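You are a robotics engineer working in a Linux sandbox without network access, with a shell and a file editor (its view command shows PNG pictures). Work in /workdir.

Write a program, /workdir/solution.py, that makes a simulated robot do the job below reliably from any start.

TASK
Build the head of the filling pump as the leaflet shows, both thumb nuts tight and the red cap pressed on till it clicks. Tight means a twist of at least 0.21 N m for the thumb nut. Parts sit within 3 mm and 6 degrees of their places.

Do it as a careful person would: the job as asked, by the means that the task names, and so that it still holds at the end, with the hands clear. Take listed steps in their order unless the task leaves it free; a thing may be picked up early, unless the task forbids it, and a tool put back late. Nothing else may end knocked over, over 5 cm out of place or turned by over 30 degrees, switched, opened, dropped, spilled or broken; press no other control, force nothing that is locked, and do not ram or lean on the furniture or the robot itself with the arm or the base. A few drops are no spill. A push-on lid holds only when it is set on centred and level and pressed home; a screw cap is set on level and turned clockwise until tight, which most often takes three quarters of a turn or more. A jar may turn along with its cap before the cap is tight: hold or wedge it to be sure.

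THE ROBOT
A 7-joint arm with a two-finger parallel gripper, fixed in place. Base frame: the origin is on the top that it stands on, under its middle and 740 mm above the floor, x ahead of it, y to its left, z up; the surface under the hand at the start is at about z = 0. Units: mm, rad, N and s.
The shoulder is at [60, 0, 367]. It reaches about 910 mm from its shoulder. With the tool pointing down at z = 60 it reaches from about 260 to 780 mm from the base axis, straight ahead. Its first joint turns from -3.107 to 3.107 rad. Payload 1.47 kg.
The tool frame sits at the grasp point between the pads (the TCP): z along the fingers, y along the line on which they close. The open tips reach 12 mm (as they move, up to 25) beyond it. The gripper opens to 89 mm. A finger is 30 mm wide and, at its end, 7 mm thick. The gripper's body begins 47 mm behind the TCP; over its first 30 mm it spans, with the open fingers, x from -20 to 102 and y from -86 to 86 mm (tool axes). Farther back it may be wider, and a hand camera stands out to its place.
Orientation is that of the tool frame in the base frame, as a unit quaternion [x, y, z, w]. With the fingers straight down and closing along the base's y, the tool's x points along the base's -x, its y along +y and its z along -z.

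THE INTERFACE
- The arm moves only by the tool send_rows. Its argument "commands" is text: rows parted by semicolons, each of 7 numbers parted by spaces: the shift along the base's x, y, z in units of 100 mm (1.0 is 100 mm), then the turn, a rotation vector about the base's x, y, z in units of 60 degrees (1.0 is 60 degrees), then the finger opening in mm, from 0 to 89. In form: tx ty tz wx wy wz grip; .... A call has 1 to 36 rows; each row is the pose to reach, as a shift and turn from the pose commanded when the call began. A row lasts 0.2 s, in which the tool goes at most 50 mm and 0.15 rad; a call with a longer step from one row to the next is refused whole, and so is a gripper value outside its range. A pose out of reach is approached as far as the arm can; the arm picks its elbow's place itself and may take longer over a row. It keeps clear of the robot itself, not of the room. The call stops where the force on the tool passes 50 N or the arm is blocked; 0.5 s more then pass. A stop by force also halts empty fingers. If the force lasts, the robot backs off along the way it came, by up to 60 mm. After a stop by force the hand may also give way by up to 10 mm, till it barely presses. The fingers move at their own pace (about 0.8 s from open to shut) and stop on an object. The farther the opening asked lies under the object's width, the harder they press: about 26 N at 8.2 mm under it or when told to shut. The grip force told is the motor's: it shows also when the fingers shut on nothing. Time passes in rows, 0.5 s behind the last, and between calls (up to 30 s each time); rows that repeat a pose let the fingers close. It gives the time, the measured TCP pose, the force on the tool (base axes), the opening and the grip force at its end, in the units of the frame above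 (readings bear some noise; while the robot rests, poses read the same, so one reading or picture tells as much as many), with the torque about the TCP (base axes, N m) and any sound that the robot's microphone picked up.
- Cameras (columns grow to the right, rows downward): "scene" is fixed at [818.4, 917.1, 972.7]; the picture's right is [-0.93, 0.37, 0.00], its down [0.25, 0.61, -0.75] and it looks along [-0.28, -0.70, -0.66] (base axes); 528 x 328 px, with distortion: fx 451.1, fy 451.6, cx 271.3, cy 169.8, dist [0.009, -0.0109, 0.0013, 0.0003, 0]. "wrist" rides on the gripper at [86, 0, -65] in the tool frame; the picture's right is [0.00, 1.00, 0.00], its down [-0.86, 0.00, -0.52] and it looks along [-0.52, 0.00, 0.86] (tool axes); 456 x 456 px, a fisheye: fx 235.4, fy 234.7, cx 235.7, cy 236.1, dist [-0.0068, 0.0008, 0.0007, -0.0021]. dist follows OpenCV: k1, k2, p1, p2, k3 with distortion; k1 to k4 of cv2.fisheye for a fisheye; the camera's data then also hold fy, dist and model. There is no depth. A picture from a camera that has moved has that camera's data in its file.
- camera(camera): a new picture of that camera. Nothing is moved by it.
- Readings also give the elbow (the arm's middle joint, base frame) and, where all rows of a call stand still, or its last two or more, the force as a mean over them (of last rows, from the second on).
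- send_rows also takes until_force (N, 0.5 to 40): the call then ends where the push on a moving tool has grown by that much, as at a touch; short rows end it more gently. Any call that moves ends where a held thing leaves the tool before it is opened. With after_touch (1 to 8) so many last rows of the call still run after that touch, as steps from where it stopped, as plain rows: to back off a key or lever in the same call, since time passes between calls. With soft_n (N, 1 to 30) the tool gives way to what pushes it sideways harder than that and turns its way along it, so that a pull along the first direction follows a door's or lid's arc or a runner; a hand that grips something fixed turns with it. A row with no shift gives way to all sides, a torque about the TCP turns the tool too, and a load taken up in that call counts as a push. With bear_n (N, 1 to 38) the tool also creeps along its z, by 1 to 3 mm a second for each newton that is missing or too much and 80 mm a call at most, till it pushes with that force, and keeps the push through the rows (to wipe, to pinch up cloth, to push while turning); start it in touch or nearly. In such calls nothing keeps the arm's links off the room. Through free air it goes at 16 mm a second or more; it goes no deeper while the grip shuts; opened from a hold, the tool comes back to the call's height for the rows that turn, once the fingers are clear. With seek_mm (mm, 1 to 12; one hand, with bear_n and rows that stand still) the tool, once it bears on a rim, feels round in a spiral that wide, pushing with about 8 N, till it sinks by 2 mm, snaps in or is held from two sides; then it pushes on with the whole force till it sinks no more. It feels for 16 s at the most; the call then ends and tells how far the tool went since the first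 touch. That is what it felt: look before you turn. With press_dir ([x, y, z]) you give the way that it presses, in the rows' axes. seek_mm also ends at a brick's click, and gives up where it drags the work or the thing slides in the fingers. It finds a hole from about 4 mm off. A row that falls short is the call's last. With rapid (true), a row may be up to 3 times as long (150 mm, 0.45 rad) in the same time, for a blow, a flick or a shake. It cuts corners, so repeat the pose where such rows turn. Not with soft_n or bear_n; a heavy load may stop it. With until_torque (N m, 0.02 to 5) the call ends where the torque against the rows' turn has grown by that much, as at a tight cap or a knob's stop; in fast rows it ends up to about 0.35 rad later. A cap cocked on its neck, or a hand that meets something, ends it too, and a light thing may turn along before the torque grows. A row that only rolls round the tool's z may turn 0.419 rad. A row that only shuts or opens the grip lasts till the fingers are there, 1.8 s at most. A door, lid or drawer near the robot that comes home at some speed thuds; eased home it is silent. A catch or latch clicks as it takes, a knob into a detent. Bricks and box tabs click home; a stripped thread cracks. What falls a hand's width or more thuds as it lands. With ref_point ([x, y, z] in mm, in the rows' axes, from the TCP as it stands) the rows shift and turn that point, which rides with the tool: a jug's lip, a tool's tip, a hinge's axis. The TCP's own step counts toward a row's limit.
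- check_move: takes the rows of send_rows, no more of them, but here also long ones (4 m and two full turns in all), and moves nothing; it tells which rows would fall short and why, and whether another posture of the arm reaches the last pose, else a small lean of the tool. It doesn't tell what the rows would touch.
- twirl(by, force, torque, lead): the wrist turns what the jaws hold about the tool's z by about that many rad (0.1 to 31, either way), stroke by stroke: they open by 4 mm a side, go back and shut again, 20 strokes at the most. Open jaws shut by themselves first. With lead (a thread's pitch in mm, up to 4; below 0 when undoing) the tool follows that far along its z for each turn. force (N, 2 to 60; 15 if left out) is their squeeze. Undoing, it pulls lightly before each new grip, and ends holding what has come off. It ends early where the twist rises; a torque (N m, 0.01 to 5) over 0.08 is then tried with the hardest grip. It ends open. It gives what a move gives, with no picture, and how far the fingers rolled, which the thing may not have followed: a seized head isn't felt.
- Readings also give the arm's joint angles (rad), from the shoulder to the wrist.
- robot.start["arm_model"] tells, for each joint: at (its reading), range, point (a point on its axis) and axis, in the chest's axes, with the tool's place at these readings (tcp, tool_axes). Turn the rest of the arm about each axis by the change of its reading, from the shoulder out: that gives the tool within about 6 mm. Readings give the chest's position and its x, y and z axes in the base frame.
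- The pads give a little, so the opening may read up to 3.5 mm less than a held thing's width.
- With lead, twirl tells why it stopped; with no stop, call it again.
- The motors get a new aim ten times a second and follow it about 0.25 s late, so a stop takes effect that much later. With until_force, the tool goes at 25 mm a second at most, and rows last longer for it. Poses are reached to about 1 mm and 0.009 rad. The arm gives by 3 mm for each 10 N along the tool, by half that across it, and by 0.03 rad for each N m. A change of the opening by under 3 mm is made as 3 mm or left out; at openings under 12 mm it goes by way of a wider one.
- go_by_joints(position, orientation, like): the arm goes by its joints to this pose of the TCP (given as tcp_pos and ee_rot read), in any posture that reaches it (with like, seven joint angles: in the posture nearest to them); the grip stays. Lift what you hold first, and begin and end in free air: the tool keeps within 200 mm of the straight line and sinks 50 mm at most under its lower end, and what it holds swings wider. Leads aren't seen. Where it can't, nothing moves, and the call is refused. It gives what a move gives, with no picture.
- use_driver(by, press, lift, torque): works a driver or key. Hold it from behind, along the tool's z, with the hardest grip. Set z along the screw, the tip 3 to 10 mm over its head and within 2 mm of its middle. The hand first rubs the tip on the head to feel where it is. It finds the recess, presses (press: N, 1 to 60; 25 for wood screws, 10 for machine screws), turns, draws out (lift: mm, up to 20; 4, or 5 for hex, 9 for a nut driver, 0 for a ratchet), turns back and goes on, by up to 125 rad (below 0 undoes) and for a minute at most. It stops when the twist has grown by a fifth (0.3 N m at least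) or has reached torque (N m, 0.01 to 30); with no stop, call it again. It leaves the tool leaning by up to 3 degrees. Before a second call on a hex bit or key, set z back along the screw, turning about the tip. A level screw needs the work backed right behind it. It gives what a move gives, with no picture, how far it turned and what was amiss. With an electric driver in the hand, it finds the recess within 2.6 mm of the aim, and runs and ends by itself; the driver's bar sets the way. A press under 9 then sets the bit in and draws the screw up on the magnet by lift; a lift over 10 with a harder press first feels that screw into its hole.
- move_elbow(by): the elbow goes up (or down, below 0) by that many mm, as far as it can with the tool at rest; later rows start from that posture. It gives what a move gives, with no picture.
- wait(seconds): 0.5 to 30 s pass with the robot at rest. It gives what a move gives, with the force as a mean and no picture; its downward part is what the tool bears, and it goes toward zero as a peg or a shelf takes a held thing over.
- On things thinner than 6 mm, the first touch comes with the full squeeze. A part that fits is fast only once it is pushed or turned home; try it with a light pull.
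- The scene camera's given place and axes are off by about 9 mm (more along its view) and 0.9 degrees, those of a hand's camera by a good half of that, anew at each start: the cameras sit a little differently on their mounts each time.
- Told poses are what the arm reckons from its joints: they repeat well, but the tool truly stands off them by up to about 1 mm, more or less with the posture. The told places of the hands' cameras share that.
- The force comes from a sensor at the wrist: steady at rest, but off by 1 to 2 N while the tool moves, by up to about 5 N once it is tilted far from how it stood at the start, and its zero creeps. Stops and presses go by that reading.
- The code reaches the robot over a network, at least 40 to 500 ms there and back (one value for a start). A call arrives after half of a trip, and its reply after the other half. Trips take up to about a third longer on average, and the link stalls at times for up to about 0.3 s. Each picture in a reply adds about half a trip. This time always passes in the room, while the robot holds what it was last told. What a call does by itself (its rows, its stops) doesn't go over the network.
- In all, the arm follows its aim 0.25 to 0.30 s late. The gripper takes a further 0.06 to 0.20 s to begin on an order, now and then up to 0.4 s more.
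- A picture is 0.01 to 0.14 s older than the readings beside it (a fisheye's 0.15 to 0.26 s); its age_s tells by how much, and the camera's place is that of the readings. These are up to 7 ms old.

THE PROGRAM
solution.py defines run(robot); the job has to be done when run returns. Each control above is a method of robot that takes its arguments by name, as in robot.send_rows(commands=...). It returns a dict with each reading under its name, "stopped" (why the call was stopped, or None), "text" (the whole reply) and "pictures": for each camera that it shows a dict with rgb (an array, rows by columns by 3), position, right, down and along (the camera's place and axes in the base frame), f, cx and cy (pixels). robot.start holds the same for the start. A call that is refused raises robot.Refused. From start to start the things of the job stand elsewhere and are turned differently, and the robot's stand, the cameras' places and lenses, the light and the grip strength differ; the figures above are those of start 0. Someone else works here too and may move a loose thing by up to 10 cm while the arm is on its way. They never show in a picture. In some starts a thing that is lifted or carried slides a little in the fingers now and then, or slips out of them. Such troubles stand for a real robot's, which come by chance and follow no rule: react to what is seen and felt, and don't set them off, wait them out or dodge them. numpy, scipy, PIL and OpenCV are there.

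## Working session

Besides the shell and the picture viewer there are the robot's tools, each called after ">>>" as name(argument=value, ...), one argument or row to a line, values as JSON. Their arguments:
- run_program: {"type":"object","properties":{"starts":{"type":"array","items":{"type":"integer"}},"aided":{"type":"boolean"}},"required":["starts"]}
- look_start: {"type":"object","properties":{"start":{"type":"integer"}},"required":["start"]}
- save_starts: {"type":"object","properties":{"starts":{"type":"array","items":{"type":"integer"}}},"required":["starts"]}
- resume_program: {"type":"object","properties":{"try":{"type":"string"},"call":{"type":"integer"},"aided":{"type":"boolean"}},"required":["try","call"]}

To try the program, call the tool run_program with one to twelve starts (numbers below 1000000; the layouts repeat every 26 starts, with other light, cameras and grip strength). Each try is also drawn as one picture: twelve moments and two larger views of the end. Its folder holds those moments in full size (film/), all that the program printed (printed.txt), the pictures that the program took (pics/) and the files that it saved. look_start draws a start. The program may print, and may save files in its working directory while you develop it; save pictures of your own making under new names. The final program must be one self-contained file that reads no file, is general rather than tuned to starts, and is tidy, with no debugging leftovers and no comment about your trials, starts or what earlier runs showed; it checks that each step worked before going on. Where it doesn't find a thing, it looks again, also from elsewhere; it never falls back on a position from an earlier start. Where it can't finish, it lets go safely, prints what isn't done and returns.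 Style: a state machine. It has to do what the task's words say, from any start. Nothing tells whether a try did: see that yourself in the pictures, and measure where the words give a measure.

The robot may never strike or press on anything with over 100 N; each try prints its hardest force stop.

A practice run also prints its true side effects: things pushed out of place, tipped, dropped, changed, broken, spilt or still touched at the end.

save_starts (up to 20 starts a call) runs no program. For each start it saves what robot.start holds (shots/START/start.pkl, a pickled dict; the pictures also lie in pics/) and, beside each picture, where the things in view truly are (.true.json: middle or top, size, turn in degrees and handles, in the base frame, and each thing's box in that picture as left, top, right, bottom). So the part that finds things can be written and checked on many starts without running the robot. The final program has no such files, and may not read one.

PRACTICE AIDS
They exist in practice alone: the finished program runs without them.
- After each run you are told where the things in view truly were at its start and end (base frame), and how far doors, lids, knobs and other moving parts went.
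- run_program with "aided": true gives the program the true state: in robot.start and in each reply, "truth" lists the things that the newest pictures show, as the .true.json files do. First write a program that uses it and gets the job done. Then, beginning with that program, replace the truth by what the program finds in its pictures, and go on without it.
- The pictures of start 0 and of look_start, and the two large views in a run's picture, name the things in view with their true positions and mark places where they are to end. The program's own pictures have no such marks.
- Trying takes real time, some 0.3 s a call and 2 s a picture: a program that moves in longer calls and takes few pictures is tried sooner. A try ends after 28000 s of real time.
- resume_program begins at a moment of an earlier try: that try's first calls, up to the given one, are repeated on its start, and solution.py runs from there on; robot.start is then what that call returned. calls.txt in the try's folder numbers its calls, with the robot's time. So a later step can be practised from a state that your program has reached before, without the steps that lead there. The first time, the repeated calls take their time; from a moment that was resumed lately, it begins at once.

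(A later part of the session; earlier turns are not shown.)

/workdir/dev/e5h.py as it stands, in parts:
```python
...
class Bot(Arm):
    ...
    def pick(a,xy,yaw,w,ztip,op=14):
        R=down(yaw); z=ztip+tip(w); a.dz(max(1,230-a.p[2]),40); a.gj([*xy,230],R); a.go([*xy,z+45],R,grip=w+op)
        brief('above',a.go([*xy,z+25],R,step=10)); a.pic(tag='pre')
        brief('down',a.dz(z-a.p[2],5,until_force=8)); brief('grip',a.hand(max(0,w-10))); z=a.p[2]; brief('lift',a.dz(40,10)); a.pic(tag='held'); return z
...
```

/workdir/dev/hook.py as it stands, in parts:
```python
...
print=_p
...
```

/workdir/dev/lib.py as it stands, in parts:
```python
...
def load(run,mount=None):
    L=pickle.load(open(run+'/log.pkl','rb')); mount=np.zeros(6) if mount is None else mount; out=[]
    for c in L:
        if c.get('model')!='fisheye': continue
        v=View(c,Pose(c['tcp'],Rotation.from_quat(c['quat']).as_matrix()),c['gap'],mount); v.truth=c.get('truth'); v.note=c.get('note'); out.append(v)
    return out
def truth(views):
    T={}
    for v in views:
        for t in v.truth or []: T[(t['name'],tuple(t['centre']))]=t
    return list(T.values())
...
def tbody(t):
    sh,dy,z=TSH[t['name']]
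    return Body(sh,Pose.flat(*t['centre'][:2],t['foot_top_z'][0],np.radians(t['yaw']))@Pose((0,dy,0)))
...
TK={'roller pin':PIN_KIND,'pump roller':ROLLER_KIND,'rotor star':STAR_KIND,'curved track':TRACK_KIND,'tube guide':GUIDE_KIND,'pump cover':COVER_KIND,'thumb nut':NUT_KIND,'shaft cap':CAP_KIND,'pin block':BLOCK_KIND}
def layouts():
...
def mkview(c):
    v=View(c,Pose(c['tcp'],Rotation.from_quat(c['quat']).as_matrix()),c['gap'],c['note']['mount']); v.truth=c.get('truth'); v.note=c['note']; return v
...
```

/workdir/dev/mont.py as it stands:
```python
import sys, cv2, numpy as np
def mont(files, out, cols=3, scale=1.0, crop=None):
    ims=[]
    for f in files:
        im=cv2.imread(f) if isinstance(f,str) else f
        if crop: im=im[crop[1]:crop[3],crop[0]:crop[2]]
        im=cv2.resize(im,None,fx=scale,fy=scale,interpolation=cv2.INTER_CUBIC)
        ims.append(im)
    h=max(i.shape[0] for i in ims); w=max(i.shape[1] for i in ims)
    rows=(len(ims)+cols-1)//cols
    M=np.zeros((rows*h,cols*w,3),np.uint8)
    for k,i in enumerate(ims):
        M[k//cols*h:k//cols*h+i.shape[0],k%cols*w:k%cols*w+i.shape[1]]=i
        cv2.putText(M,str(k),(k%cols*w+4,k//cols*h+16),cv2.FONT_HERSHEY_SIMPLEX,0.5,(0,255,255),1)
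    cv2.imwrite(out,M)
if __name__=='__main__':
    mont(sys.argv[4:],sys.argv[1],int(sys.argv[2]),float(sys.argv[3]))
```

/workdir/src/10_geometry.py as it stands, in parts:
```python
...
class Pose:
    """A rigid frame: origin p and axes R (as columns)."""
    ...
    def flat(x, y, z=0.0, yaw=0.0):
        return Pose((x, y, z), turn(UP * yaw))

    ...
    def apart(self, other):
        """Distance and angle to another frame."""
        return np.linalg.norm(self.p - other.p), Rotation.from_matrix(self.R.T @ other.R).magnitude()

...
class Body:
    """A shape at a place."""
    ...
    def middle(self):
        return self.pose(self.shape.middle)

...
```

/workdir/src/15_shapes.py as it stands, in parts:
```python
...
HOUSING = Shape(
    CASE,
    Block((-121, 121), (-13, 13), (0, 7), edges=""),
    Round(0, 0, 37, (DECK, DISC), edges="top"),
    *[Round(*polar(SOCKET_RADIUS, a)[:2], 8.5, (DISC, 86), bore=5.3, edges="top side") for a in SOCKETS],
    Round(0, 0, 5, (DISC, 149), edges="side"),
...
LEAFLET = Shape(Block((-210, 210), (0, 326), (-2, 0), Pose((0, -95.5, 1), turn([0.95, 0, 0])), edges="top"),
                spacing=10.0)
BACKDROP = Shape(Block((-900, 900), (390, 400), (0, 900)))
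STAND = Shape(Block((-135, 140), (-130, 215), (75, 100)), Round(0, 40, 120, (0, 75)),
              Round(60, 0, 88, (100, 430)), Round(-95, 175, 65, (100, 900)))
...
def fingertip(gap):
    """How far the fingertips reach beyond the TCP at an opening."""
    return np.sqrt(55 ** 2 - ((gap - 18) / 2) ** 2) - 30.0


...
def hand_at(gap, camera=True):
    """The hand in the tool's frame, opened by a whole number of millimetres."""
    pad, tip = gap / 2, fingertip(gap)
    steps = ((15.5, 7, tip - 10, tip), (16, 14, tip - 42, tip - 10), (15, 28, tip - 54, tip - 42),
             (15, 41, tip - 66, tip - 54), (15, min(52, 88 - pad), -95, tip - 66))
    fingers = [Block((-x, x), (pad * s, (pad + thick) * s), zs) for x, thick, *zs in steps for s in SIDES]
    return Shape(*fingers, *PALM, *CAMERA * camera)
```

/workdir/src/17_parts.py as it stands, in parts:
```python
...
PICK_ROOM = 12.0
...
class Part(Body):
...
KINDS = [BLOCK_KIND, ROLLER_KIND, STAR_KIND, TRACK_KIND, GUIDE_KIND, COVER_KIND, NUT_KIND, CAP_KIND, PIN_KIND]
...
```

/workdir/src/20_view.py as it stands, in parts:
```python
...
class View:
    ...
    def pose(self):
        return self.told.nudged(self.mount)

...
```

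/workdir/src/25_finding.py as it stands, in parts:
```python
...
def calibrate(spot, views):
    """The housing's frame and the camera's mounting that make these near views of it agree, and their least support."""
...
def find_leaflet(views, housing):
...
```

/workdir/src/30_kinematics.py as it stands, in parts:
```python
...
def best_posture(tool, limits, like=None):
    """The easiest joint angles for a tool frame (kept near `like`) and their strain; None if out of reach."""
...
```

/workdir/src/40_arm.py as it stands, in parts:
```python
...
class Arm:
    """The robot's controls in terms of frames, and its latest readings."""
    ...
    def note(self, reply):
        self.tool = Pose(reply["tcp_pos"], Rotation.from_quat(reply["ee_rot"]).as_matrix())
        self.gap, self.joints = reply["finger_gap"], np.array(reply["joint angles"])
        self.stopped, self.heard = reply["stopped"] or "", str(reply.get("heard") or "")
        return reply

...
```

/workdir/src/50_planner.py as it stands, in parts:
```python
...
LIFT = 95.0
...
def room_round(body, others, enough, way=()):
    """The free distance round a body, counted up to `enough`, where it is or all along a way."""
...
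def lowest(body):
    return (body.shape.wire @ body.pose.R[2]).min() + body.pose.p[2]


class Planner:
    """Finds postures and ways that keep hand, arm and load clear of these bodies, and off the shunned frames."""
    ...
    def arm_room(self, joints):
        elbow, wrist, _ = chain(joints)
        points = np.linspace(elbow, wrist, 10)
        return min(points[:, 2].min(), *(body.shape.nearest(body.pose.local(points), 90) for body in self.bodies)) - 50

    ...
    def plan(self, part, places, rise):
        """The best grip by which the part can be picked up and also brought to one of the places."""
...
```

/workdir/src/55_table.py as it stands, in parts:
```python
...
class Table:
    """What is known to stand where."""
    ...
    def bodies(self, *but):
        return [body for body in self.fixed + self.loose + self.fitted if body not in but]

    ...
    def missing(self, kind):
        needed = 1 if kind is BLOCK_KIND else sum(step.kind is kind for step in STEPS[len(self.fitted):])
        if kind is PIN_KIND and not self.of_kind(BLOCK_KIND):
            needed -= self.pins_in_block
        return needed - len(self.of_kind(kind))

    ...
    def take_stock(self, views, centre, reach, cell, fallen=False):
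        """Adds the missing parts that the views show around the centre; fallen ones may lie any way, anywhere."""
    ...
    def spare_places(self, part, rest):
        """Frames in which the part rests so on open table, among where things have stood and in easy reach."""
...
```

```bash
cd /workdir && cat dev/lib.py dev/sb.sh dev/t16.py dev/t25.py dev/t31.py dev/probe2.py; ls runs | tail -14
```

```text
import sys,pickle,glob,time; sys.path.insert(0,'dev')
exec(compile(''.join(open(f).read()+'\n\n' for f in sorted(glob.glob('src/*.py'))),'solution','exec'))
from mont import mont
np.set_printoptions(precision=2,suppress=True,linewidth=160)
def load(run,mount=None):
    L=pickle.load(open(run+'/log.pkl','rb')); mount=np.zeros(6) if mount is None else mount; out=[]
    for c in L:
        if c.get('model')!='fisheye': continue
        v=View(c,Pose(c['tcp'],Rotation.from_quat(c['quat']).as_matrix()),c['gap'],mount); v.truth=c.get('truth'); v.note=c.get('note'); out.append(v)
    return out
def truth(views):
    T={}
    for v in views:
        for t in v.truth or []: T[(t['name'],tuple(t['centre']))]=t
    return list(T.values())
def overlay(v,bodies,zoom=3,pad=14,others=(),crop=True,r=1):
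    uv=np.concatenate([v.pixels(b.pose(v.outline(b,others)[:,0])) for b in bodies])
    if not len(uv): uv=np.concatenate([v.pixels(b.pose(b.shape.wire)) for b in bodies])
    lo=np.clip(uv.min(0)-pad,0,440).astype(int); hi=np.clip(uv.max(0)+pad,lo+8,456).astype(int)
    if not crop: lo=np.array([0,0]); hi=np.array([456,456])
    im=cv2.resize(v.rgb[lo[1]:hi[1],lo[0]:hi[0],::-1].astype(np.uint8),None,fx=zoom,fy=zoom,interpolation=cv2.INTER_CUBIC)
    for p in (uv-lo+0.5)*zoom-0.5: cv2.circle(im,(int(round(p[0])),int(round(p[1]))),r,(0,255,255),-1)
    return im
TSH={'roller pin':(PIN,0,4),'pump roller':(ROLLER,0,0),'rotor star':(STAR,6.5,0),'curved track':(TRACK,-22.5,0),'tube guide':(GUIDE,0,0),'pump cover':(COVER,0,0),'thumb nut':(NUT,0,0),'shaft cap':(CAP,0,0),'pin block':(PIN_BLOCK,0,0),'leaflet':(LEAFLET,0,0)}
def tbody(t):
    sh,dy,z=TSH[t['name']]
    return Body(sh,Pose.flat(*t['centre'][:2],t['foot_top_z'][0],np.radians(t['yaw']))@Pose((0,dy,0)))
def scene(s):
    R=pickle.load(open('dev/h.pkl','rb'))[s]
    V=load(f'runs/011_start{s}',R[2].copy())
    return V,Body(HOUSING,Pose.flat(*R[0][:2],0,R[1])),Body(LEAFLET,Pose.flat(*R[3][:2],0,R[4]))
KN={k.name:k for k in KINDS}
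class _Rb:
    class Refused(Exception): pass
    start=pickle.load(open('shots/0/start.pkl','rb'))
def restore(v,joints=None):
    n=v.note; a=Assembly(_Rb); t=a.table; a.arm.mount[:]=n['mount']; v.mount=a.arm.mount
    t.housing=Body(HOUSING,Pose(*n['housing'])); t.fixed=[Body(STAND),t.housing,Body(BACKDROP,t.housing.pose)]+[Body(LEAFLET,Pose(*p)) for p in n['fixed'][3:]]
    t.loose=[Part(KN[k],Pose(*p)) for k,p in n['loose']]; t.fitted=[Part(KN[k],Pose(*p)) for k,p in n['fitted']]
    a.arm.tool=v.tool; a.arm.gap=40; a.arm.joints=best_posture(v.tool,a.arm.limits)[0] if joints is None else np.array(joints)
    if n['kind']: a.part=Part(KN[n['kind']],Pose(*n['part']))
    a.hold=n['hold'] and Pose(*n['hold'])
    return a
TK={'roller pin':PIN_KIND,'pump roller':ROLLER_KIND,'rotor star':STAR_KIND,'curved track':TRACK_KIND,'tube guide':GUIDE_KIND,'pump cover':COVER_KIND,'thumb nut':NUT_KIND,'shaft cap':CAP_KIND,'pin block':BLOCK_KIND}
def layouts():
    import os
    D=pickle.load(open('dev/layouts.pkl','rb')) if os.path.exists('dev/layouts.pkl') else {}
    for f in sorted(glob.glob('runs/*/log.pkl')):
        s=int(f.split('start')[1].split('/')[0]); run=f[:-8]
        if s%26 in D or int(f[5:8])<11: continue
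        if f[5:8]=='011': V,H,Lf=scene(s); D[s%26]=((H.pose.p,H.pose.R),[(Lf.pose.p,Lf.pose.R)],truth(V)); continue
        V=load(run); n=[v for v in V if v.note['housing'] and v.note['state'] not in('survey','measure')]
        if n and V[0].truth: D[s%26]=(n[0].note['housing'],n[0].note['fixed'][3:],truth(V[:9]))
    pickle.dump(D,open('dev/layouts.pkl','wb')); return D

def mkview(c):
    v=View(c,Pose(c['tcp'],Rotation.from_quat(c['quat']).as_matrix()),c['gap'],c['note']['mount']); v.truth=c.get('truth'); v.note=c['note']; return v
def bodies_of(n):
    H=Body(HOUSING,Pose(*n['housing']))
    return [Body(STAND),H]+[Body(LEAFLET,Pose(*p)) for p in n['fixed'][3:]]+[Part(KN[k],Pose(*p)) for k,p in n['loose']+n['fitted']]
TN={v.name:k for k,v in TK.items()}
def true_middle(v,kind,near,reach=25):
    ts=[t for t in v.truth or [] if t['name']==TN[kind.name]]
    if not ts: return None
    ps=[tbody(t).pose(kind.shape.middle) if t['tilt']<5 else np.array(t['centre']) for t in ts]
    p=min(ps,key=lambda p:np.linalg.norm(p-near))
    return p if np.linalg.norm(p-near)<reach else None
#!/bin/bash
# setbacks, refusals, slides of runs with a prefix
for d in runs/$1_start*; do echo "## $d $(tail -1 $d/trace.txt | cut -c1-60)"; grep -E "Setback|REFUSED|CRASH|cpu|nowhere|left the tool" $d/trace.txt | cut -c1-${2:-170} | awk '{k=substr($0,10,50); if(k!=p) print; p=k}'; done
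exec(open('dev/lib.py').read())
KN={k.name:k for k in KINDS}
ims=[]
for a in sys.argv[1:]:
    run,i=a.split(':'); v=load('runs/'+run)[int(i)]; v.mount=v.note['mount']; n=v.note
    P=v.tool@Pose(*n['hold']) if n['hold'] else Pose(*n['part'])
    im=overlay(v,[Part(KN[n['kind']],P)],zoom=1,crop=False,r=0)
    ims.append(im)
mont(ims,'v/a.png',3,1.05)
exec(open('dev/lib.py').read())
ims=[]
for a in sys.argv[1:]:
    run,i=a.split(':'); L=[c for c in pickle.load(open('runs/'+run+'/log.pkl','rb')) if c.get('model')=='fisheye']; v=mkview(L[int(i)]); n=v.note
    P=v.tool@Pose(*n['hold']) if n['hold'] else Pose(*n['part']); b=Part(KN[n['kind']],P)
    c=v.pixels(b.middle).astype(int); lo=np.clip(c-[36,60],0,336); 
    im=cv2.resize(v.rgb[lo[1]:lo[1]+120,lo[0]:lo[0]+72,::-1].astype(np.uint8),None,fx=3,fy=3,interpolation=cv2.INTER_CUBIC)
    im2=im.copy()
    for p in (v.pixels(b.pose(v.outline(b,[])[:,0]))-lo+0.5)*3-0.5: cv2.circle(im2,(int(round(p[0])),int(round(p[1]))),1,(0,255,255),-1)
    ims.append(np.hstack([im,im2]))
mont(ims,'v/a.png',3,1.0)
exec(open('dev/lib.py').read())
_max=max
def max(*a,**k):
    if k and len(a[0])==5 and len(a[0][0])==3: print('    ',[(round(float(f[0]),2),f[2][2].round(1).item()) for f in a[0]])
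    return _max(*a,**k)
for run in sys.argv[1:]:
    L=[c for c in pickle.load(open(run+'/log.pkl','rb')) if c.get('model')=='fisheye']
    idx=[i for i,c in enumerate(L) if c['note']['state']=='measure']
    for k in range(0,min(8,len(idx)),4):
        mount=np.zeros(6); near=[mkview(L[i]) for i in idx[k:k+4]]; t0=time.time()
        for v in near: v.mount=mount
        H=Body(HOUSING,Pose(*near[0].note['housing']))
        c,H.pose,mount[:]=calibrate(H.pose.p,near)
        print(run[-7:],'%.2f'%c,'->',H.pose.p[:2].round(1),'%.1f'%np.degrees(H.pose.yaw),mount[:3].round(1),(mount[3:]*1e3).round(),np.array([support(H,[v],[])[0] for v in near]),'%.0fs'%(time.time()-t0),flush=True)

def _choose(self):
    if _S.get('done'): return None
    _S['done']=1
    import builtins
    if not (_SEL(self)): return None
    a=self.arm; a.fingers(40); L=[]
    for bear,rad,head,tilt in [(b,r,h,t) for b in (-45,0,-90) for r in (160,200) for h,t in ((180,0),(90,0),(45,0),(0,0),(180,-0.5),(90,0.5),(0,0.4))]:
        b=np.radians(bear); f=hand_frame(SHOULDER*[1,1,0]+polar(rad,b,230),b+np.radians(head)+0.05,tilt)
        q=self.arm_at(f)
        if q is None: _p('probe',bear,rad,head,tilt,'no ik'); continue
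        try: self.travel(q)
        except Stuck as e: _p('probe',bear,rad,head,tilt,'travel',e,'room %.0f'%room_round(Body(hand_at(40),f),[Body(STAND)],60.)); continue
        zs=np.arange(220,9,-10)
        r=a.robot.r.check_move(commands='; '.join('0 0 %.3f 0 0 0 40'%((z-a.tool.p[2])/100) for z in zs))
        rooms=[room_round(Body(hand_at(40),Pose((*f.p[:2],z),f.R)),[Body(STAND)],60.) for z in zs]
        _p('probe',bear,rad,head,tilt,_f(a.joints,2),'rooms',_f(rooms[::2],0),'ik',''.join('.' if self.arm_at(Pose((*f.p[:2],z),f.R)) is None else '+' for z in zs),'|',r['text'][:420].replace('\n',' '))
    return None
_SEL=lambda s: s.table.housing.pose.p[0]>0 and abs(s.table.housing.pose.p[1])>=0
Assembly.choose=_choose
013_start76
014_start53
014_start56
014_start57
015_start38
015_start39
015_start42
015_start43
015_start44
015_start45
015_start47
015_start48
015_start49
015_start51
```

```bash
cd /workdir && export OMP_NUM_THREADS=1 && timeout 200 python -c "
exec(open('dev/lib.py').read())
D=layouts(); print(sorted(D))
for s in sorted(D): print(s, D[s][0][0].round(0), round(np.degrees(Pose(*D[s][0]).yaw)), len(D[s][1]), len(D[s][2]))
" ; (timeout 500 python dev/t12.py "range(0,13)" > /tmp/a.txt 2>&1 &  timeout 500 python dev/t12.py "range(13,26)" > /tmp/b.txt 2>&1; wait); cat /tmp/a.txt /tmp/b.txt
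```

```text
[0, 1, 2, 3, 4, 5, 6, 7, 8, 9, 10, 11, 14, 15, 20, 24]
0 [427.  -4.   0.] -135 1 15
1 [ 392. -108.    0.] -135 1 15
2 [357. -74.   0.] -135 1 15
3 [355. 350.   0.] -90 1 15
4 [462.  31.   0.] -135 1 15
5 [428. -74.   0.] -135 1 15
6 [305.  99.   0.] -90 1 15
7 [356. 149.   0.] -90 1 15
8 [427. -75.   0.] -135 1 15
9 [354. -50.   0.] -90 1 15
10 [430. -78.   0.] -136 1 15
11 [499.  -4.   0.] -135 1 15
14 [354.  49.   0.] -90 1 15
15 [ 391. -109.    0.] -135 1 15
20 [356.  50.   0.] -90 1 15
24 [356. -49.   0.] -90 1 15
{'pin block': 0, 'roller': 364, 'rotor star': 137, 'curved track': 148, 'tube guide': 1032, 'cover': 36, 'thumb nut': 221, 'red cap': 504, 'roller pin': 408} 2.1278059482574463
0 
1 
   rotor star [827.  84.] c2.7 t20 x-12 z15 ways 1 1 0s q [ 0.1   1.12  0.01  0.98 -0.08  0.69  0.18]
   thumb nut [168. -98.] c3.8 t29 x7 z12 ways 2 2 8s q [-0.08 -0.21 -0.04  2.96 -0.41  0.87 -0.3 ]
   thumb nut [  16. -230.] c1.7 t9 x-5 z7 ways 1 1 28s q [-1.93 -0.22  0.14  2.95  0.23  0.57 -2.78]
2 
   thumb nut [ 362. -213.] c2.3 t9 x-10 z7 ways 1 1 3s q [-0.83  0.18  0.13  2.48  0.19  0.6   0.71]
   thumb nut [  -2. -161.] c2.4 t20 x4 z9 ways 1 1 6s q [-1.9  -0.26 -0.01  2.97 -0.04  0.78 -0.04]
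3 
   roller [535. 682.] c2.8 t39 x-9 z14 ways 1 1 3s q [ 0.94  1.2   0.05  1.05  0.13  0.2  -0.23]
   tube guide [460. 728.] c2.7 t39 x-14 z28 ways 1 1 1s q [ 1.13  1.18 -0.11  1.06 -0.28  0.24  0.5 ]
   thumb nut [ 205. -138.] c2.1 t19 x-8 z9 ways 1 1 41s q [-0.48 -0.2  -0.19  2.91 -0.24  0.77  2.95]
   red cap [298.  53.] c2.1 t0 x-6 z4 ways 3 3 25s q [-0.36 -0.18  0.7   2.92  0.32  0.38  2.9 ]
4 
5 
   roller [316.  -6.] c1.3 t9 x-9 z7 ways 1 1 9s q [-0.31 -0.17  0.27  2.9   0.31  0.56 -2.68]
   rotor star [759. 329.] c2.7 t20 x-12 z15 ways 1 1 1s q [ 0.5   1.11 -0.05  1.   -0.16  0.73  0.55]
   curved track [ 206. -141.] c1.8 t9 x5 z40 ways 1 3 5s q [-0.67 -0.43 -0.07  2.99 -0.25  0.71 -0.69]
   thumb nut [  23. -241.] c1.7 t9 x-5 z7 ways 1 1 20s q [-1.98 -0.21  0.22  2.94  0.34  0.55 -2.59]
6 
   tube guide [117. 290.] c1.7 t19 x-9 z21 ways 1 1 4s q [ 0.93  0.06  0.35  2.59  0.19  0.81 -2.82]
7 
   thumb nut [221. 183.] NONE 5s
8 
   curved track [ 155. -180.] c2.3 t20 x11 z42 ways 1 1 11s q [-0.66 -0.4  -0.18  2.96 -0.58  0.79 -0.76]
9 
   roller [214. 149.] c1.7 t9 x-1 z7 ways 1 1 27s q [ 0.78 -0.26 -0.01  2.98 -0.01  0.6  -0.01]
   thumb nut [244. -44.] NONE 3s
10 
   thumb nut [  38. -258.] c1.5 t0 x-6 z4 ways 1 1 7s q [-1.56 -0.2  -0.09  2.98 -0.05  0.36 -0.81]
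11 
{'pin block': 0, 'roller': 364, 'rotor star': 137, 'curved track': 148, 'tube guide': 1032, 'cover': 36, 'thumb nut': 221, 'red cap': 504, 'roller pin': 408} 2.386434316635132
14 
   thumb nut [154. -89.] c3.1 t29 x9 z12 ways 2 2 3s q [-0.42 -0.22  0.02  2.96 -0.24  0.9  -0.2 ]
15 
   curved track [ 156. -110.] NONE 0s
20 
   tube guide [424. 180.] c3.4 t19 x0 z24 ways 1 1 2s q [ 1.03  0.22 -0.42  2.43 -0.46  0.6   2.1 ]
24 
   tube guide [188.  75.] c2.7 t20 x9 z24 ways 2 2 5s q [ 0.69 -0.29 -0.2   2.95 -0.07  0.83  0.08]
```

```bash
cd /workdir && export OMP_NUM_THREADS=1 && cat > dev/t32.py <<'EOF'
exec(open('dev/lib.py').read())
D=layouts()
for run in sorted(glob.glob('runs/015_*')):
    s=int(run.split('start')[1])%26
    L=[c for c in pickle.load(open(run+'/log.pkl','rb')) if c.get('model')=='fisheye']
    idx=[i for i,c in enumerate(L) if c['note']['state']=='measure'][:4]
    mount=np.zeros(6); V=[mkview(c) for c in L[:idx[-1]+1]]
    for v in V: v.mount=mount
    near=V[-4:]; H=Body(HOUSING,Pose(*near[0].note['housing']))
    c,H.pose,mount[:]=calibrate(H.pose.p,near)
    lf=find_leaflet(V,H); T=truth(V)
    D[s]=((H.pose.p,H.pose.R),[(lf.pose.p,lf.pose.R)],T)
    t=Table(); t.housing=H; t.fixed=[Body(STAND),H,Body(BACKDROP,H.pose),lf]; t0=time.time(); t.take_stock(V,(250,0),800,2.0)
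    print(s,'%.2f'%c,H.pose.p.round(),len(T),'missing',[(k.name,t.missing(k)) for k in KINDS if t.missing(k)],'%.0fs'%(time.time()-t0),flush=True)
pickle.dump(D,open('dev/layouts.pkl','wb'))
EOF
timeout 550 python dev/t32.py
```

```text
12 0.67 [286. 215.   0.] 15 missing [] 17s
13 0.72 [ 305. -101.    0.] 15 missing [] 15s
16 0.72 [356. 149.   0.] 15 missing [] 16s
17 0.65 [355. -50.   0.] 15 missing [] 18s
18 0.68 [287. 215.   0.] 15 missing [] 18s
19 0.73 [429.  75.   0.] 15 missing [] 18s
21 0.66 [391. -39.   0.] 15 missing [] 18s
22 0.64 [500.  -3.   0.] 15 missing [] 18s
23 0.69 [358. 145.   0.] 15 missing [('thumb nut', 1)] 18s
25 0.68 [498.  -3.   0.] 15 missing [] 17s
```

```bash
cd /workdir && export OMP_NUM_THREADS=1 && (timeout 500 python dev/t12.py "[12,13,16,17,18]" > /tmp/a.txt 2>&1 &  timeout 500 python dev/t12.py "[19,21,22,23,25]" > /tmp/b.txt 2>&1; wait); cat /tmp/a.txt /tmp/b.txt; python - <<'EOF'
exec(open('dev/lib.py').read())
D=layouts()
for s in (7,9,15,23):
    print(s,D[s][0][0].round(),round(np.degrees(Pose(*D[s][0]).yaw)))
    for t in D[s][2]: print('   ',t['name'],t['centre'],t['yaw'])
EOF
```

```text
{'pin block': 0, 'roller': 364, 'rotor star': 137, 'curved track': 148, 'tube guide': 1032, 'cover': 36, 'thumb nut': 221, 'red cap': 504, 'roller pin': 408} 3.1482369899749756
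12 
13 
   roller pin [312. 160.] c1.2 t9 x12 z25 ways 1 1 6s q [ 0.45 -0.11  0.08  2.74  0.16  0.67  0.4 ]
   roller pin [304.  81.] c1.1 t0 x0 z20 ways 1 1 25s q [ 0.66 -0.34 -0.42  2.99 -0.3   0.49 -2.88]
   roller [248.  55.] c2.6 t9 x-1 z7 ways 2 2 43s q [ 0.41 -0.28 -0.1   2.99 -0.11  0.6  -0.11]
   tube guide [451. 265.] c1.6 t19 x-9 z21 ways 1 1 4s q [ 0.93  0.28 -0.3   2.53  0.04  0.01  0.2 ]
16 
   roller [170. 150.] c2.8 t19 x-5 z10 ways 1 1 11s q [ 0.56 -0.26  0.25  2.96  0.34  0.77 -2.9 ]
   curved track [254. -10.] c2.4 t19 x-11 z42 ways 1 1 16s q [ 0.52 -0.4  -0.39  2.93 -0.58  0.87  2.59]
17 
18 
{'pin block': 0, 'roller': 364, 'rotor star': 137, 'curved track': 148, 'tube guide': 1032, 'cover': 36, 'thumb nut': 221, 'red cap': 504, 'roller pin': 408} 2.5492355823516846
19 
   roller [255. -26.] c2.0 t0 x-6 z4 ways 3 3 91s q [-1.06 -0.26  0.74  2.98  0.47  0.4   0.54]
   tube guide [233. 129.] NONE 45s
21 
   rotor star [534. -76.] c2.6 t0 x12 z10 ways 1 1 1s q [-0.11  0.33 -0.03  2.26  0.02  0.55  0.64]
   curved track [ 136. -161.] c2.6 t20 x11 z42 ways 1 3 4s q [-1.32 -0.38  0.06  2.93  0.31  0.89  0.45]
   thumb nut [223.  34.] c2.8 t20 x10 z9 ways 2 2 69s q [ 0.54 -0.27 -0.07  2.98 -0.3   0.75 -0.31]
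22 
23 
25 
   curved track [ 305. -111.] c1.8 t9 x5 z40 ways 2 2 9s q [-0.81 -0.42  0.23  2.98  0.45  0.65  1.  ]
   thumb nut [ 169. -207.] c1.7 t9 x-5 z7 ways 1 1 32s q [-0.94 -0.22 -0.11  2.95 -0.21  0.57  2.8 ]
7 [356. 149.   0.] -90
    roller pin [380.0, 398.0, 26.0] -83.0
    pump roller [478.0, 278.0, 11.0] 84.0
    roller pin [385.0, 358.0, 26.0] -83.0
    pump roller [522.0, 467.0, 11.0] -67.0
    roller pin [390.0, 318.0, 26.0] -83.0
    pump roller [484.0, 172.0, 11.0] -37.0
    rotor star [483.0, 362.0, 9.0] -34.0
    curved track [327.0, -77.0, 29.0] -99.0
    tube guide [308.0, 653.0, 21.0] -50.0
    pump cover [550.0, -189.0, 10.0] -76.0
    thumb nut [221.0, 183.0, 8.0] -165.0
    thumb nut [464.0, 65.0, 8.0] -85.0
    shaft cap [428.0, -261.0, 10.0] 98.0
    leaflet [654.0, 156.0, 133.0] -88.0
    pin block [385.0, 358.0, 8.0] -83.0
9 [354. -50.   0.] -90
    roller pin [422.0, 223.0, 26.0] -73.0
    pump roller [214.0, 149.0, 11.0] 95.0
    roller pin [434.0, 184.0, 26.0] -73.0
    pump roller [520.0, -121.0, 11.0] -90.0
    roller pin [445.0, 146.0, 26.0] -73.0
    pump roller [344.0, 132.0, 11.0] -63.0
    rotor star [512.0, 364.0, 9.0] -27.0
    curved track [187.0, -265.0, 29.0] -78.0
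    tube guide [186.0, 426.0, 21.0] 170.0
    pump cover [416.0, -349.0, 10.0] -68.0
    thumb nut [244.0, -44.0, 8.0] -106.0
    thumb nut [270.0, -356.0, 8.0] -97.0
    shaft cap [552.0, -377.0, 10.0] 152.0
    leaflet [647.0, -66.0, 133.0] -90.0
    pin block [434.0, 184.0, 8.0] -73.0
15 [ 391. -109.    0.] -135
    roller pin [580.0, 113.0, 26.0] -99.0
    pump roller [719.0, 86.0, 11.0] 156.0
    roller pin [574.0, 73.0, 26.0] -99.0
    pump roller [602.0, -89.0, 11.0] -151.0
    roller pin [568.0, 34.0, 26.0] -99.0
    pump roller [536.0, -173.0, 11.0] -83.0
    rotor star [600.0, 250.0, 9.0] 69.0
    curved track [156.0, -110.0, 29.0] -140.0
    tube guide [495.0, 201.0, 21.0] 126.0
    pump cover [310.0, -306.0, 10.0] -41.0
    thumb nut [100.0, -329.0, 8.0] 3.0
    thumb nut [42.0, -291.0, 8.0] -46.0
    shaft cap [210.0, -418.0, 10.0] 87.0
    leaflet [651.0, -279.0, 133.0] -133.0
    pin block [574.0, 73.0, 8.0] -99.0
23 [358. 145.   0.] -44
    roller pin [351.0, 328.0, 26.0] -42.0
    pump roller [80.0, 494.0, 11.0] 72.0
    roller pin [380.0, 301.0, 26.0] -42.0
    pump roller [450.0, 19.0, 11.0] -54.0
    roller pin [410.0, 274.0, 26.0] -42.0
    pump roller [216.0, 253.0, 11.0] 146.0
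    rotor star [90.0, 373.0, 9.0] -2.0
    curved track [484.0, -155.0, 29.0] -77.0
    tube guide [365.0, 527.0, 21.0] -65.0
    pump cover [596.0, -16.0, 10.0] -30.0
    thumb nut [372.0, -39.0, 8.0] 84.0
    thumb nut [724.0, -222.0, 8.0] 97.0
    shaft cap [766.0, -157.0, 10.0] -53.0
    leaflet [618.0, 292.0, 133.0] -42.0
    pin block [380.0, 301.0, 8.0] -42.0
```

```bash
cd /workdir && export OMP_NUM_THREADS=1 && cat >> dev/lib.py <<'EOF'
def table_of(s):
    h,lf,T=layouts()[s]; t=Table(); t.housing=H=Body(HOUSING,Pose(*h)); t.fixed=[Body(STAND),H,Body(BACKDROP,H.pose)]+[Body(LEAFLET,Pose(*p)) for p in lf]
    for x in T:
        if x['name']=='leaflet': continue
        p=Part(TK[x['name']],tbody(x).pose)
        if not p.kind.folds: p.pose=Pose(p.pose.p,H.pose.R)
        if not any(o.kind is p.kind and o.pose.apart(p.pose)[0]<5 for o in t.loose): t.loose.append(p); t.occupied.append(p.middle)
    return t
def near_part(t,x,y): return min(t.loose,key=lambda p:np.linalg.norm(p.middle[:2]-(x,y)))
def topview(bodies,centre,reach=250,scale=1.0):
    n=int(2*reach*scale); im=np.full((n,n,3),255,np.uint8)
    for b in bodies:
        w=b.pose(b.shape.wire); w=w[w[:,2]<260]
        for p in w:
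            c=(int(255*min(1,p[2]/150)),0,int(255*(1-min(1,p[2]/150)))) if p[2]>=0 else (0,0,0)
            cv2.circle(im,(int((-(p[1]-centre[1])+reach)*scale),int((-(p[0]-centre[0])+reach)*scale)),0,c,-1)
    return im
EOF
cat > dev/t33.py <<'EOF'
exec(open('dev/lib.py').read())
arm=Arm(_Rb); ims=[]
for s,x,y in [(7,221,183),(9,244,-44),(15,156,-110),(19,233,129)]:
    t=table_of(s); p=near_part(t,x,y); ims.append(topview(t.bodies(),(x+40,y),230,1.5))
    t0=time.time(); pl=Planner(arm,t.bodies(p)); plan=pl.plan(p,t.spare_places(p,p.kind.rests[0]),LIFT)
    print(s,p.kind.name,plan and (round(plan.cost,1),np.degrees(np.pi-plan.pick.tool.lean).round(),plan.pick.joints,len(plan.pick.loaded_way)),'%.0fs'%(time.time()-t0),flush=True)
mont(ims,'v/a.png',2,1.0)
EOF
timeout 550 python dev/t33.py
```

```text
7 thumb nut (np.float64(1.5), np.float64(10.0), array([ 0.53, -0.19,  0.27,  2.92,  0.34,  0.56, -2.65]), 1) 4s
9 thumb nut None 4sTraceback (most recent call last):
  File "/workdir/dev/t33.py", line 5, in <module>
    t0=time.time(); pl=Planner(arm,t.bodies(p)); plan=pl.plan(p,t.spare_places(p,p.kind.rests[0]),LIFT)
                                                      ~~~~~~~^^^^^^^^^^^^^^^^^^^^^^^^^^^^^^^^^^^^^^^^^^
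  File "solution", line 973, in plan
ValueError: matmul: Input operand 1 has a mismatch in its core dimension 0, with gufunc signature (n?,k),(k,m?)->(n?,m?) (size 0 is different from 3)
```

View /workdir/v/a.png

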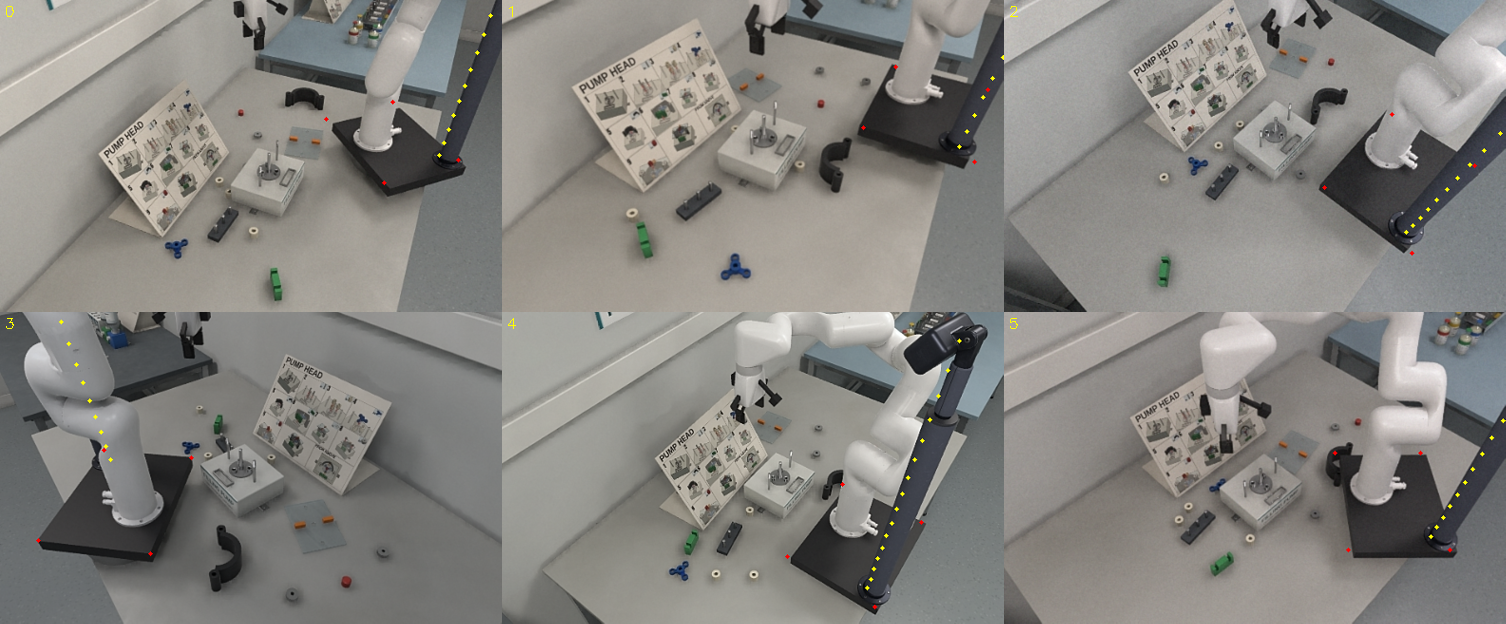

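```bash
cd /workdir && export OMP_NUM_THREADS=1 && cat > dev/t33.py <<'EOF'
exec(open('dev/lib.py').read())
arm=Arm(_Rb); ims=[]
for s,x,y in [(7,221,183),(9,244,-44),(15,156,-110),(19,233,129)]:
    t=table_of(s); p=near_part(t,x,y); ims.append(topview(t.bodies(),(x+40,y),230,1.5))
    t0=time.time(); pl=Planner(arm,t.bodies(p)); plan=pl.plan(p,[Pose.flat(300,-500,100,a) for a in np.arange(0,6.2,0.5)],LIFT)
    print(s,p.kind.name,len(t.spare_places(p,p.kind.rests[0])),plan and (round(plan.cost,1),np.degrees(np.pi-plan.pick.tool.lean).round(),plan.pick.joints,len(plan.pick.loaded_way)),'%.0fs'%(time.time()-t0),flush=True)
mont(ims,'v/a.png',2,1.0)
EOF
timeout 550 python dev/t33.py
```

```text
7 thumb nut 24 (np.float64(1.4), np.float64(10.0), array([ 0.53, -0.19,  0.27,  2.92,  0.34,  0.56, -2.65]), 1) 4s
9 thumb nut 24 None 4s
15 curved track 0 (np.float64(3.7), np.float64(20.0), array([ 1.71,  0.98, -1.91,  2.99,  0.75,  1.08,  1.78]), 3) 1s
19 tube guide 24 (np.float64(0.8), np.float64(10.0), array([ 0.59, -0.35,  0.02,  2.97,  0.08,  0.69,  0.18]), 1) 4s
```

View /workdir/v/a.png

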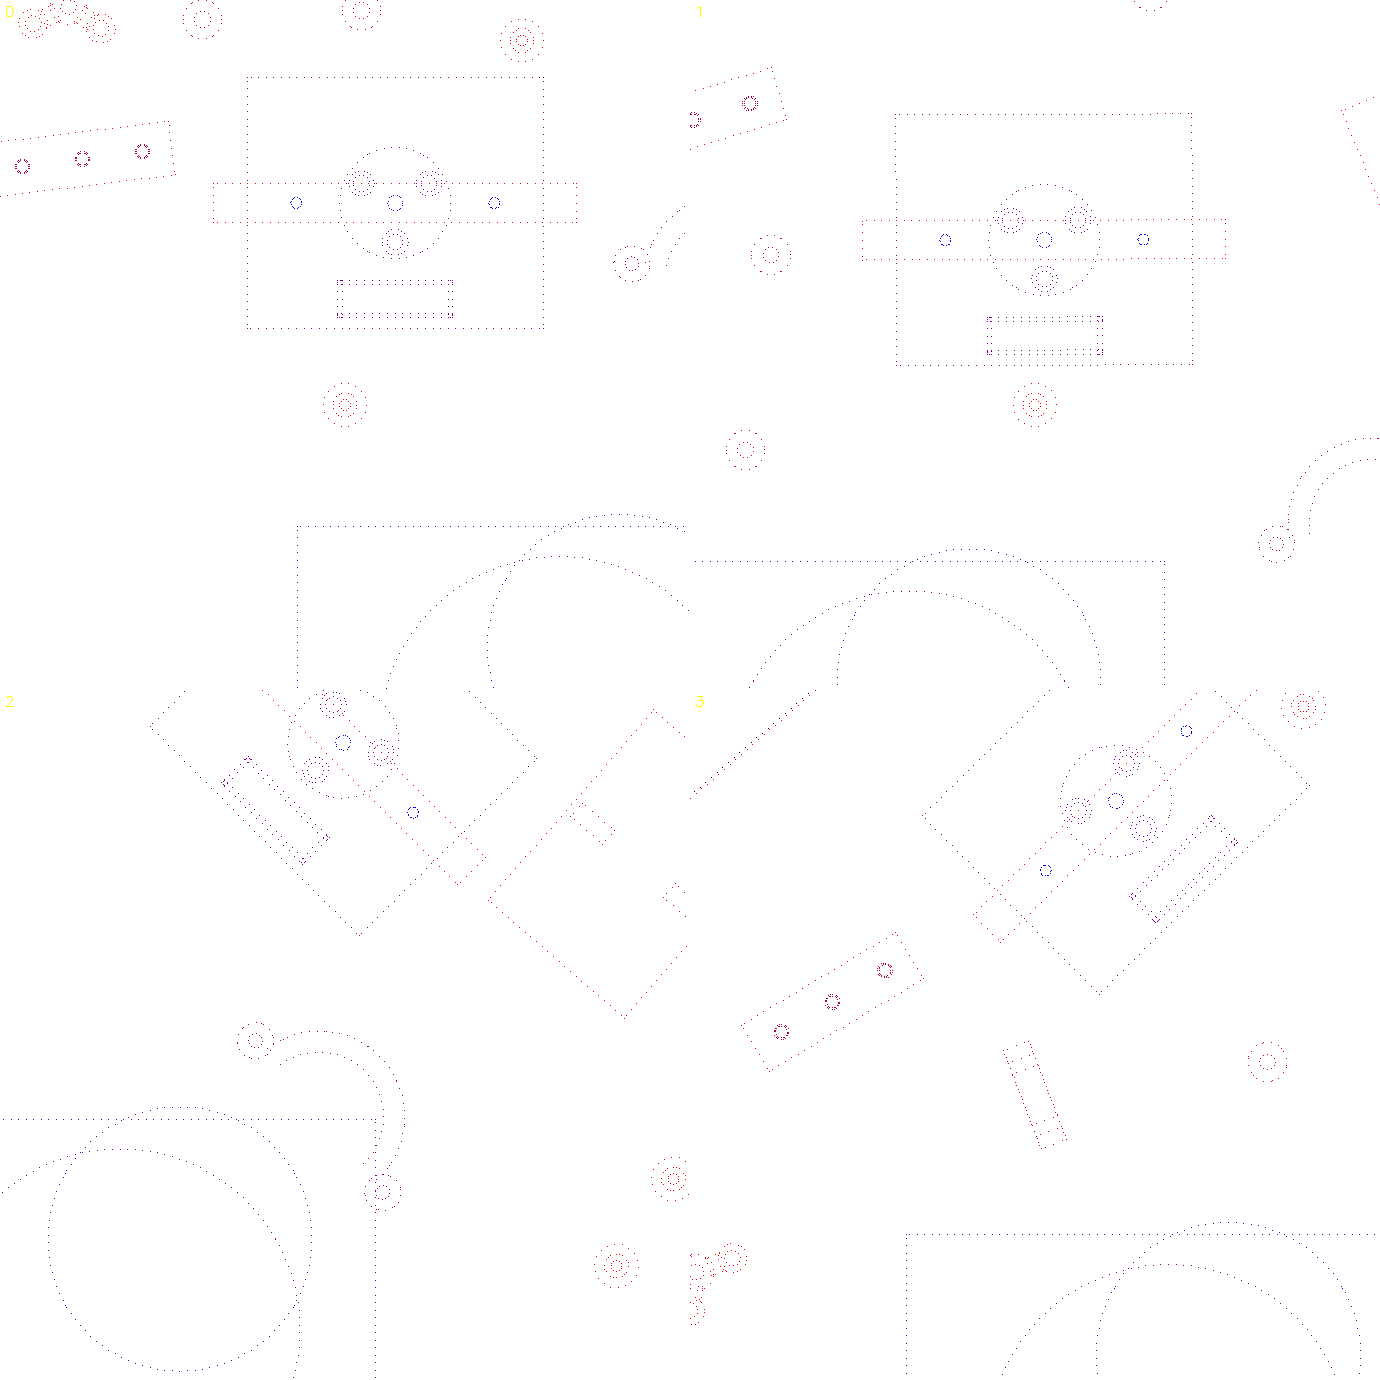

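```bash
cd /workdir && export OMP_NUM_THREADS=1 && cat > dev/t34.py <<'EOF'
exec(open('dev/lib.py').read())
arm=Arm(_Rb)
s,x,y=map(int,sys.argv[1:4])
t=table_of(s); p=near_part(t,x,y); pl=Planner(arm,t.bodies(p)); res=[]
for g in p.kind.grips:
    for a in p.kind.alike:
        tool=p.pose@a@g.tool; tilt=np.pi-tool.lean
        if tilt>1.45: continue
        hand=Body(hand_at(round(g.width+PICK_ROOM)),tool)
        if lowest(Body(hand_at(round(g.width)),tool))<1.2: continue
        room=room_round(hand,pl.bodies,12.)
        if room<-2.9: continue
        q,e=best_posture(tool,arm.limits)
        res.append((room,np.degrees(tilt),np.degrees(np.arctan2(*tool.R[1::-1,0])),tool.R[:,2],tool((0,0,fingertip(g.width)))-p.pose.p,q,e,q is not None and pl.arm_room(q)))
res.sort(key=lambda r:-r[0]); print(len(res),sum(r[5] is not None for r in res))
for r in [r for r in res if r[5] is not None][:40]: print('room %.1f tilt %.0f cam %.0f'%r[:3],*r[3:6],'%.1f %.0f'%r[6:])
EOF
timeout 550 python dev/t34.py 9 244 -44
```

```text
24 24
room 3.8 tilt 0 cam 15 [-0. -0. -1.] [-11.1   -3.02  10.5 ] [ 0.5   0.6  -0.98  3.04 -1.12 -0.54  0.4 ] 1.7 5
room 3.4 tilt 0 cam 15 [-0. -0. -1.] [-11.1   -3.02   8.  ] [ 0.49  0.61 -0.95  3.04 -1.09 -0.55  0.38] 1.7 5
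room 3.3 tilt 0 cam 15 [-0. -0. -1.] [-11.1   -3.02   4.  ] [ 0.47  0.64 -0.92  3.03 -1.05 -0.58  0.37] 1.7 5
room 2.5 tilt 10 cam -15 [ 0.17 -0.04 -0.98] [0.  0.  6.6] [-1.4   1.36  0.97  3.05  0.83 -1.37 -1.18] 2.3 -14
room 2.5 tilt 10 cam -15 [ 0.17 -0.04 -0.98] [ 0.   0.  10.6] [-1.41  1.37  1.    3.05  0.85 -1.38 -1.2 ] 2.5 -14
room 2.2 tilt 0 cam 15 [-0. -0. -1.] [-9.17 -2.49 10.5 ] [ 0.49  0.58 -0.96  3.03 -1.11 -0.53  0.4 ] 1.7 6
room 1.7 tilt 0 cam 15 [-0. -0. -1.] [-5.79 -1.57 10.5 ] [ 0.47  0.56 -0.94  3.03 -1.11 -0.5   0.4 ] 1.6 8
room 1.4 tilt 0 cam 15 [-0. -0. -1.] [-9.17 -2.49  8.  ] [ 0.48  0.6  -0.94  3.03 -1.09 -0.54  0.38] 1.7 6
room 1.3 tilt 0 cam 15 [-0. -0. -1.] [-9.17 -2.49  4.  ] [ 0.47  0.62 -0.91  3.03 -1.05 -0.56  0.37] 1.6 6
room -0.1 tilt 10 cam 0 [ 0.17  0.   -0.98] [0.  0.  6.6] [ 0.83  1.32 -0.96  3.04 -0.85 -1.37  0.88] 2.2 -12
room -0.1 tilt 10 cam 0 [ 0.17  0.   -0.98] [ 0.   0.  10.6] [ 0.83  1.31 -0.98  3.05 -0.87 -1.37  0.88] 2.3 -12
room -0.3 tilt 10 cam 30 [ 0.15  0.09 -0.98] [-8.01 -4.67  6.6 ] [ 0.61  1.28 -0.97  3.   -0.97 -1.37  0.2 ] 2.0 -1
room -0.6 tilt 10 cam -15 [ 0.17 -0.04 -0.98] [-5.58  1.47  6.6 ] [-1.39  1.36  0.95  3.06  0.8  -1.38 -1.17] 2.4 -19
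room -0.8 tilt 0 cam 15 [-0. -0. -1.] [-5.79 -1.57  8.  ] [ 0.46  0.57 -0.92  3.03 -1.08 -0.51  0.38] 1.6 8
room -1.0 tilt 10 cam 30 [ 0.15  0.09 -0.98] [-9.74 -5.67  6.6 ] [ 0.6   1.27 -0.97  3.01 -0.97 -1.37  0.18] 2.0 -2
room -1.1 tilt 10 cam 15 [ 0.17  0.05 -0.98] [5.57 1.51 6.6 ] [ 0.76  1.3  -0.98  3.   -0.92 -1.37  0.59] 2.0 -1
room -1.1 tilt 10 cam 15 [ 0.17  0.05 -0.98] [ 5.57  1.51 10.6 ] [ 0.76  1.29 -1.    3.01 -0.94 -1.36  0.59] 2.1 -2
room -1.2 tilt 0 cam 0 [-0. -0. -1.] [-11.5   -0.04   4.  ] [ 0.49  0.64 -0.92  3.04 -1.05 -0.58  0.64] 1.7 3
room -1.2 tilt 0 cam 0 [-0. -0. -1.] [-11.5   -0.04   8.  ] [ 0.52  0.63 -0.96  3.04 -1.09 -0.57  0.67] 1.8 5
room -1.2 tilt 0 cam 0 [-0. -0. -1.] [-11.5   -0.04  10.5 ] [ 0.53  0.61 -0.99  3.04 -1.12 -0.56  0.69] 1.8 5
room -1.6 tilt 10 cam 0 [ 0.17  0.   -0.98] [5.77 0.02 6.6 ] [ 0.85  1.33 -0.98  3.02 -0.87 -1.37  0.91] 2.1 -7
room -1.6 tilt 10 cam 0 [ 0.17  0.   -0.98] [ 5.77  0.02 10.6 ] [ 0.85  1.32 -1.    3.03 -0.89 -1.36  0.91] 2.2 -7
room -1.8 tilt 0 cam 15 [-0. -0. -1.] [-5.79 -1.57  4.  ] [ 0.45  0.6  -0.9   3.02 -1.05 -0.53  0.37] 1.5 8
room -2.4 tilt 10 cam -165 [-0.17 -0.05 -0.98] [-10.88  -2.96  13.1 ] [ 0.65  0.31 -0.46  2.97  1.06  0.14  2.  ] 0.8 17
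```

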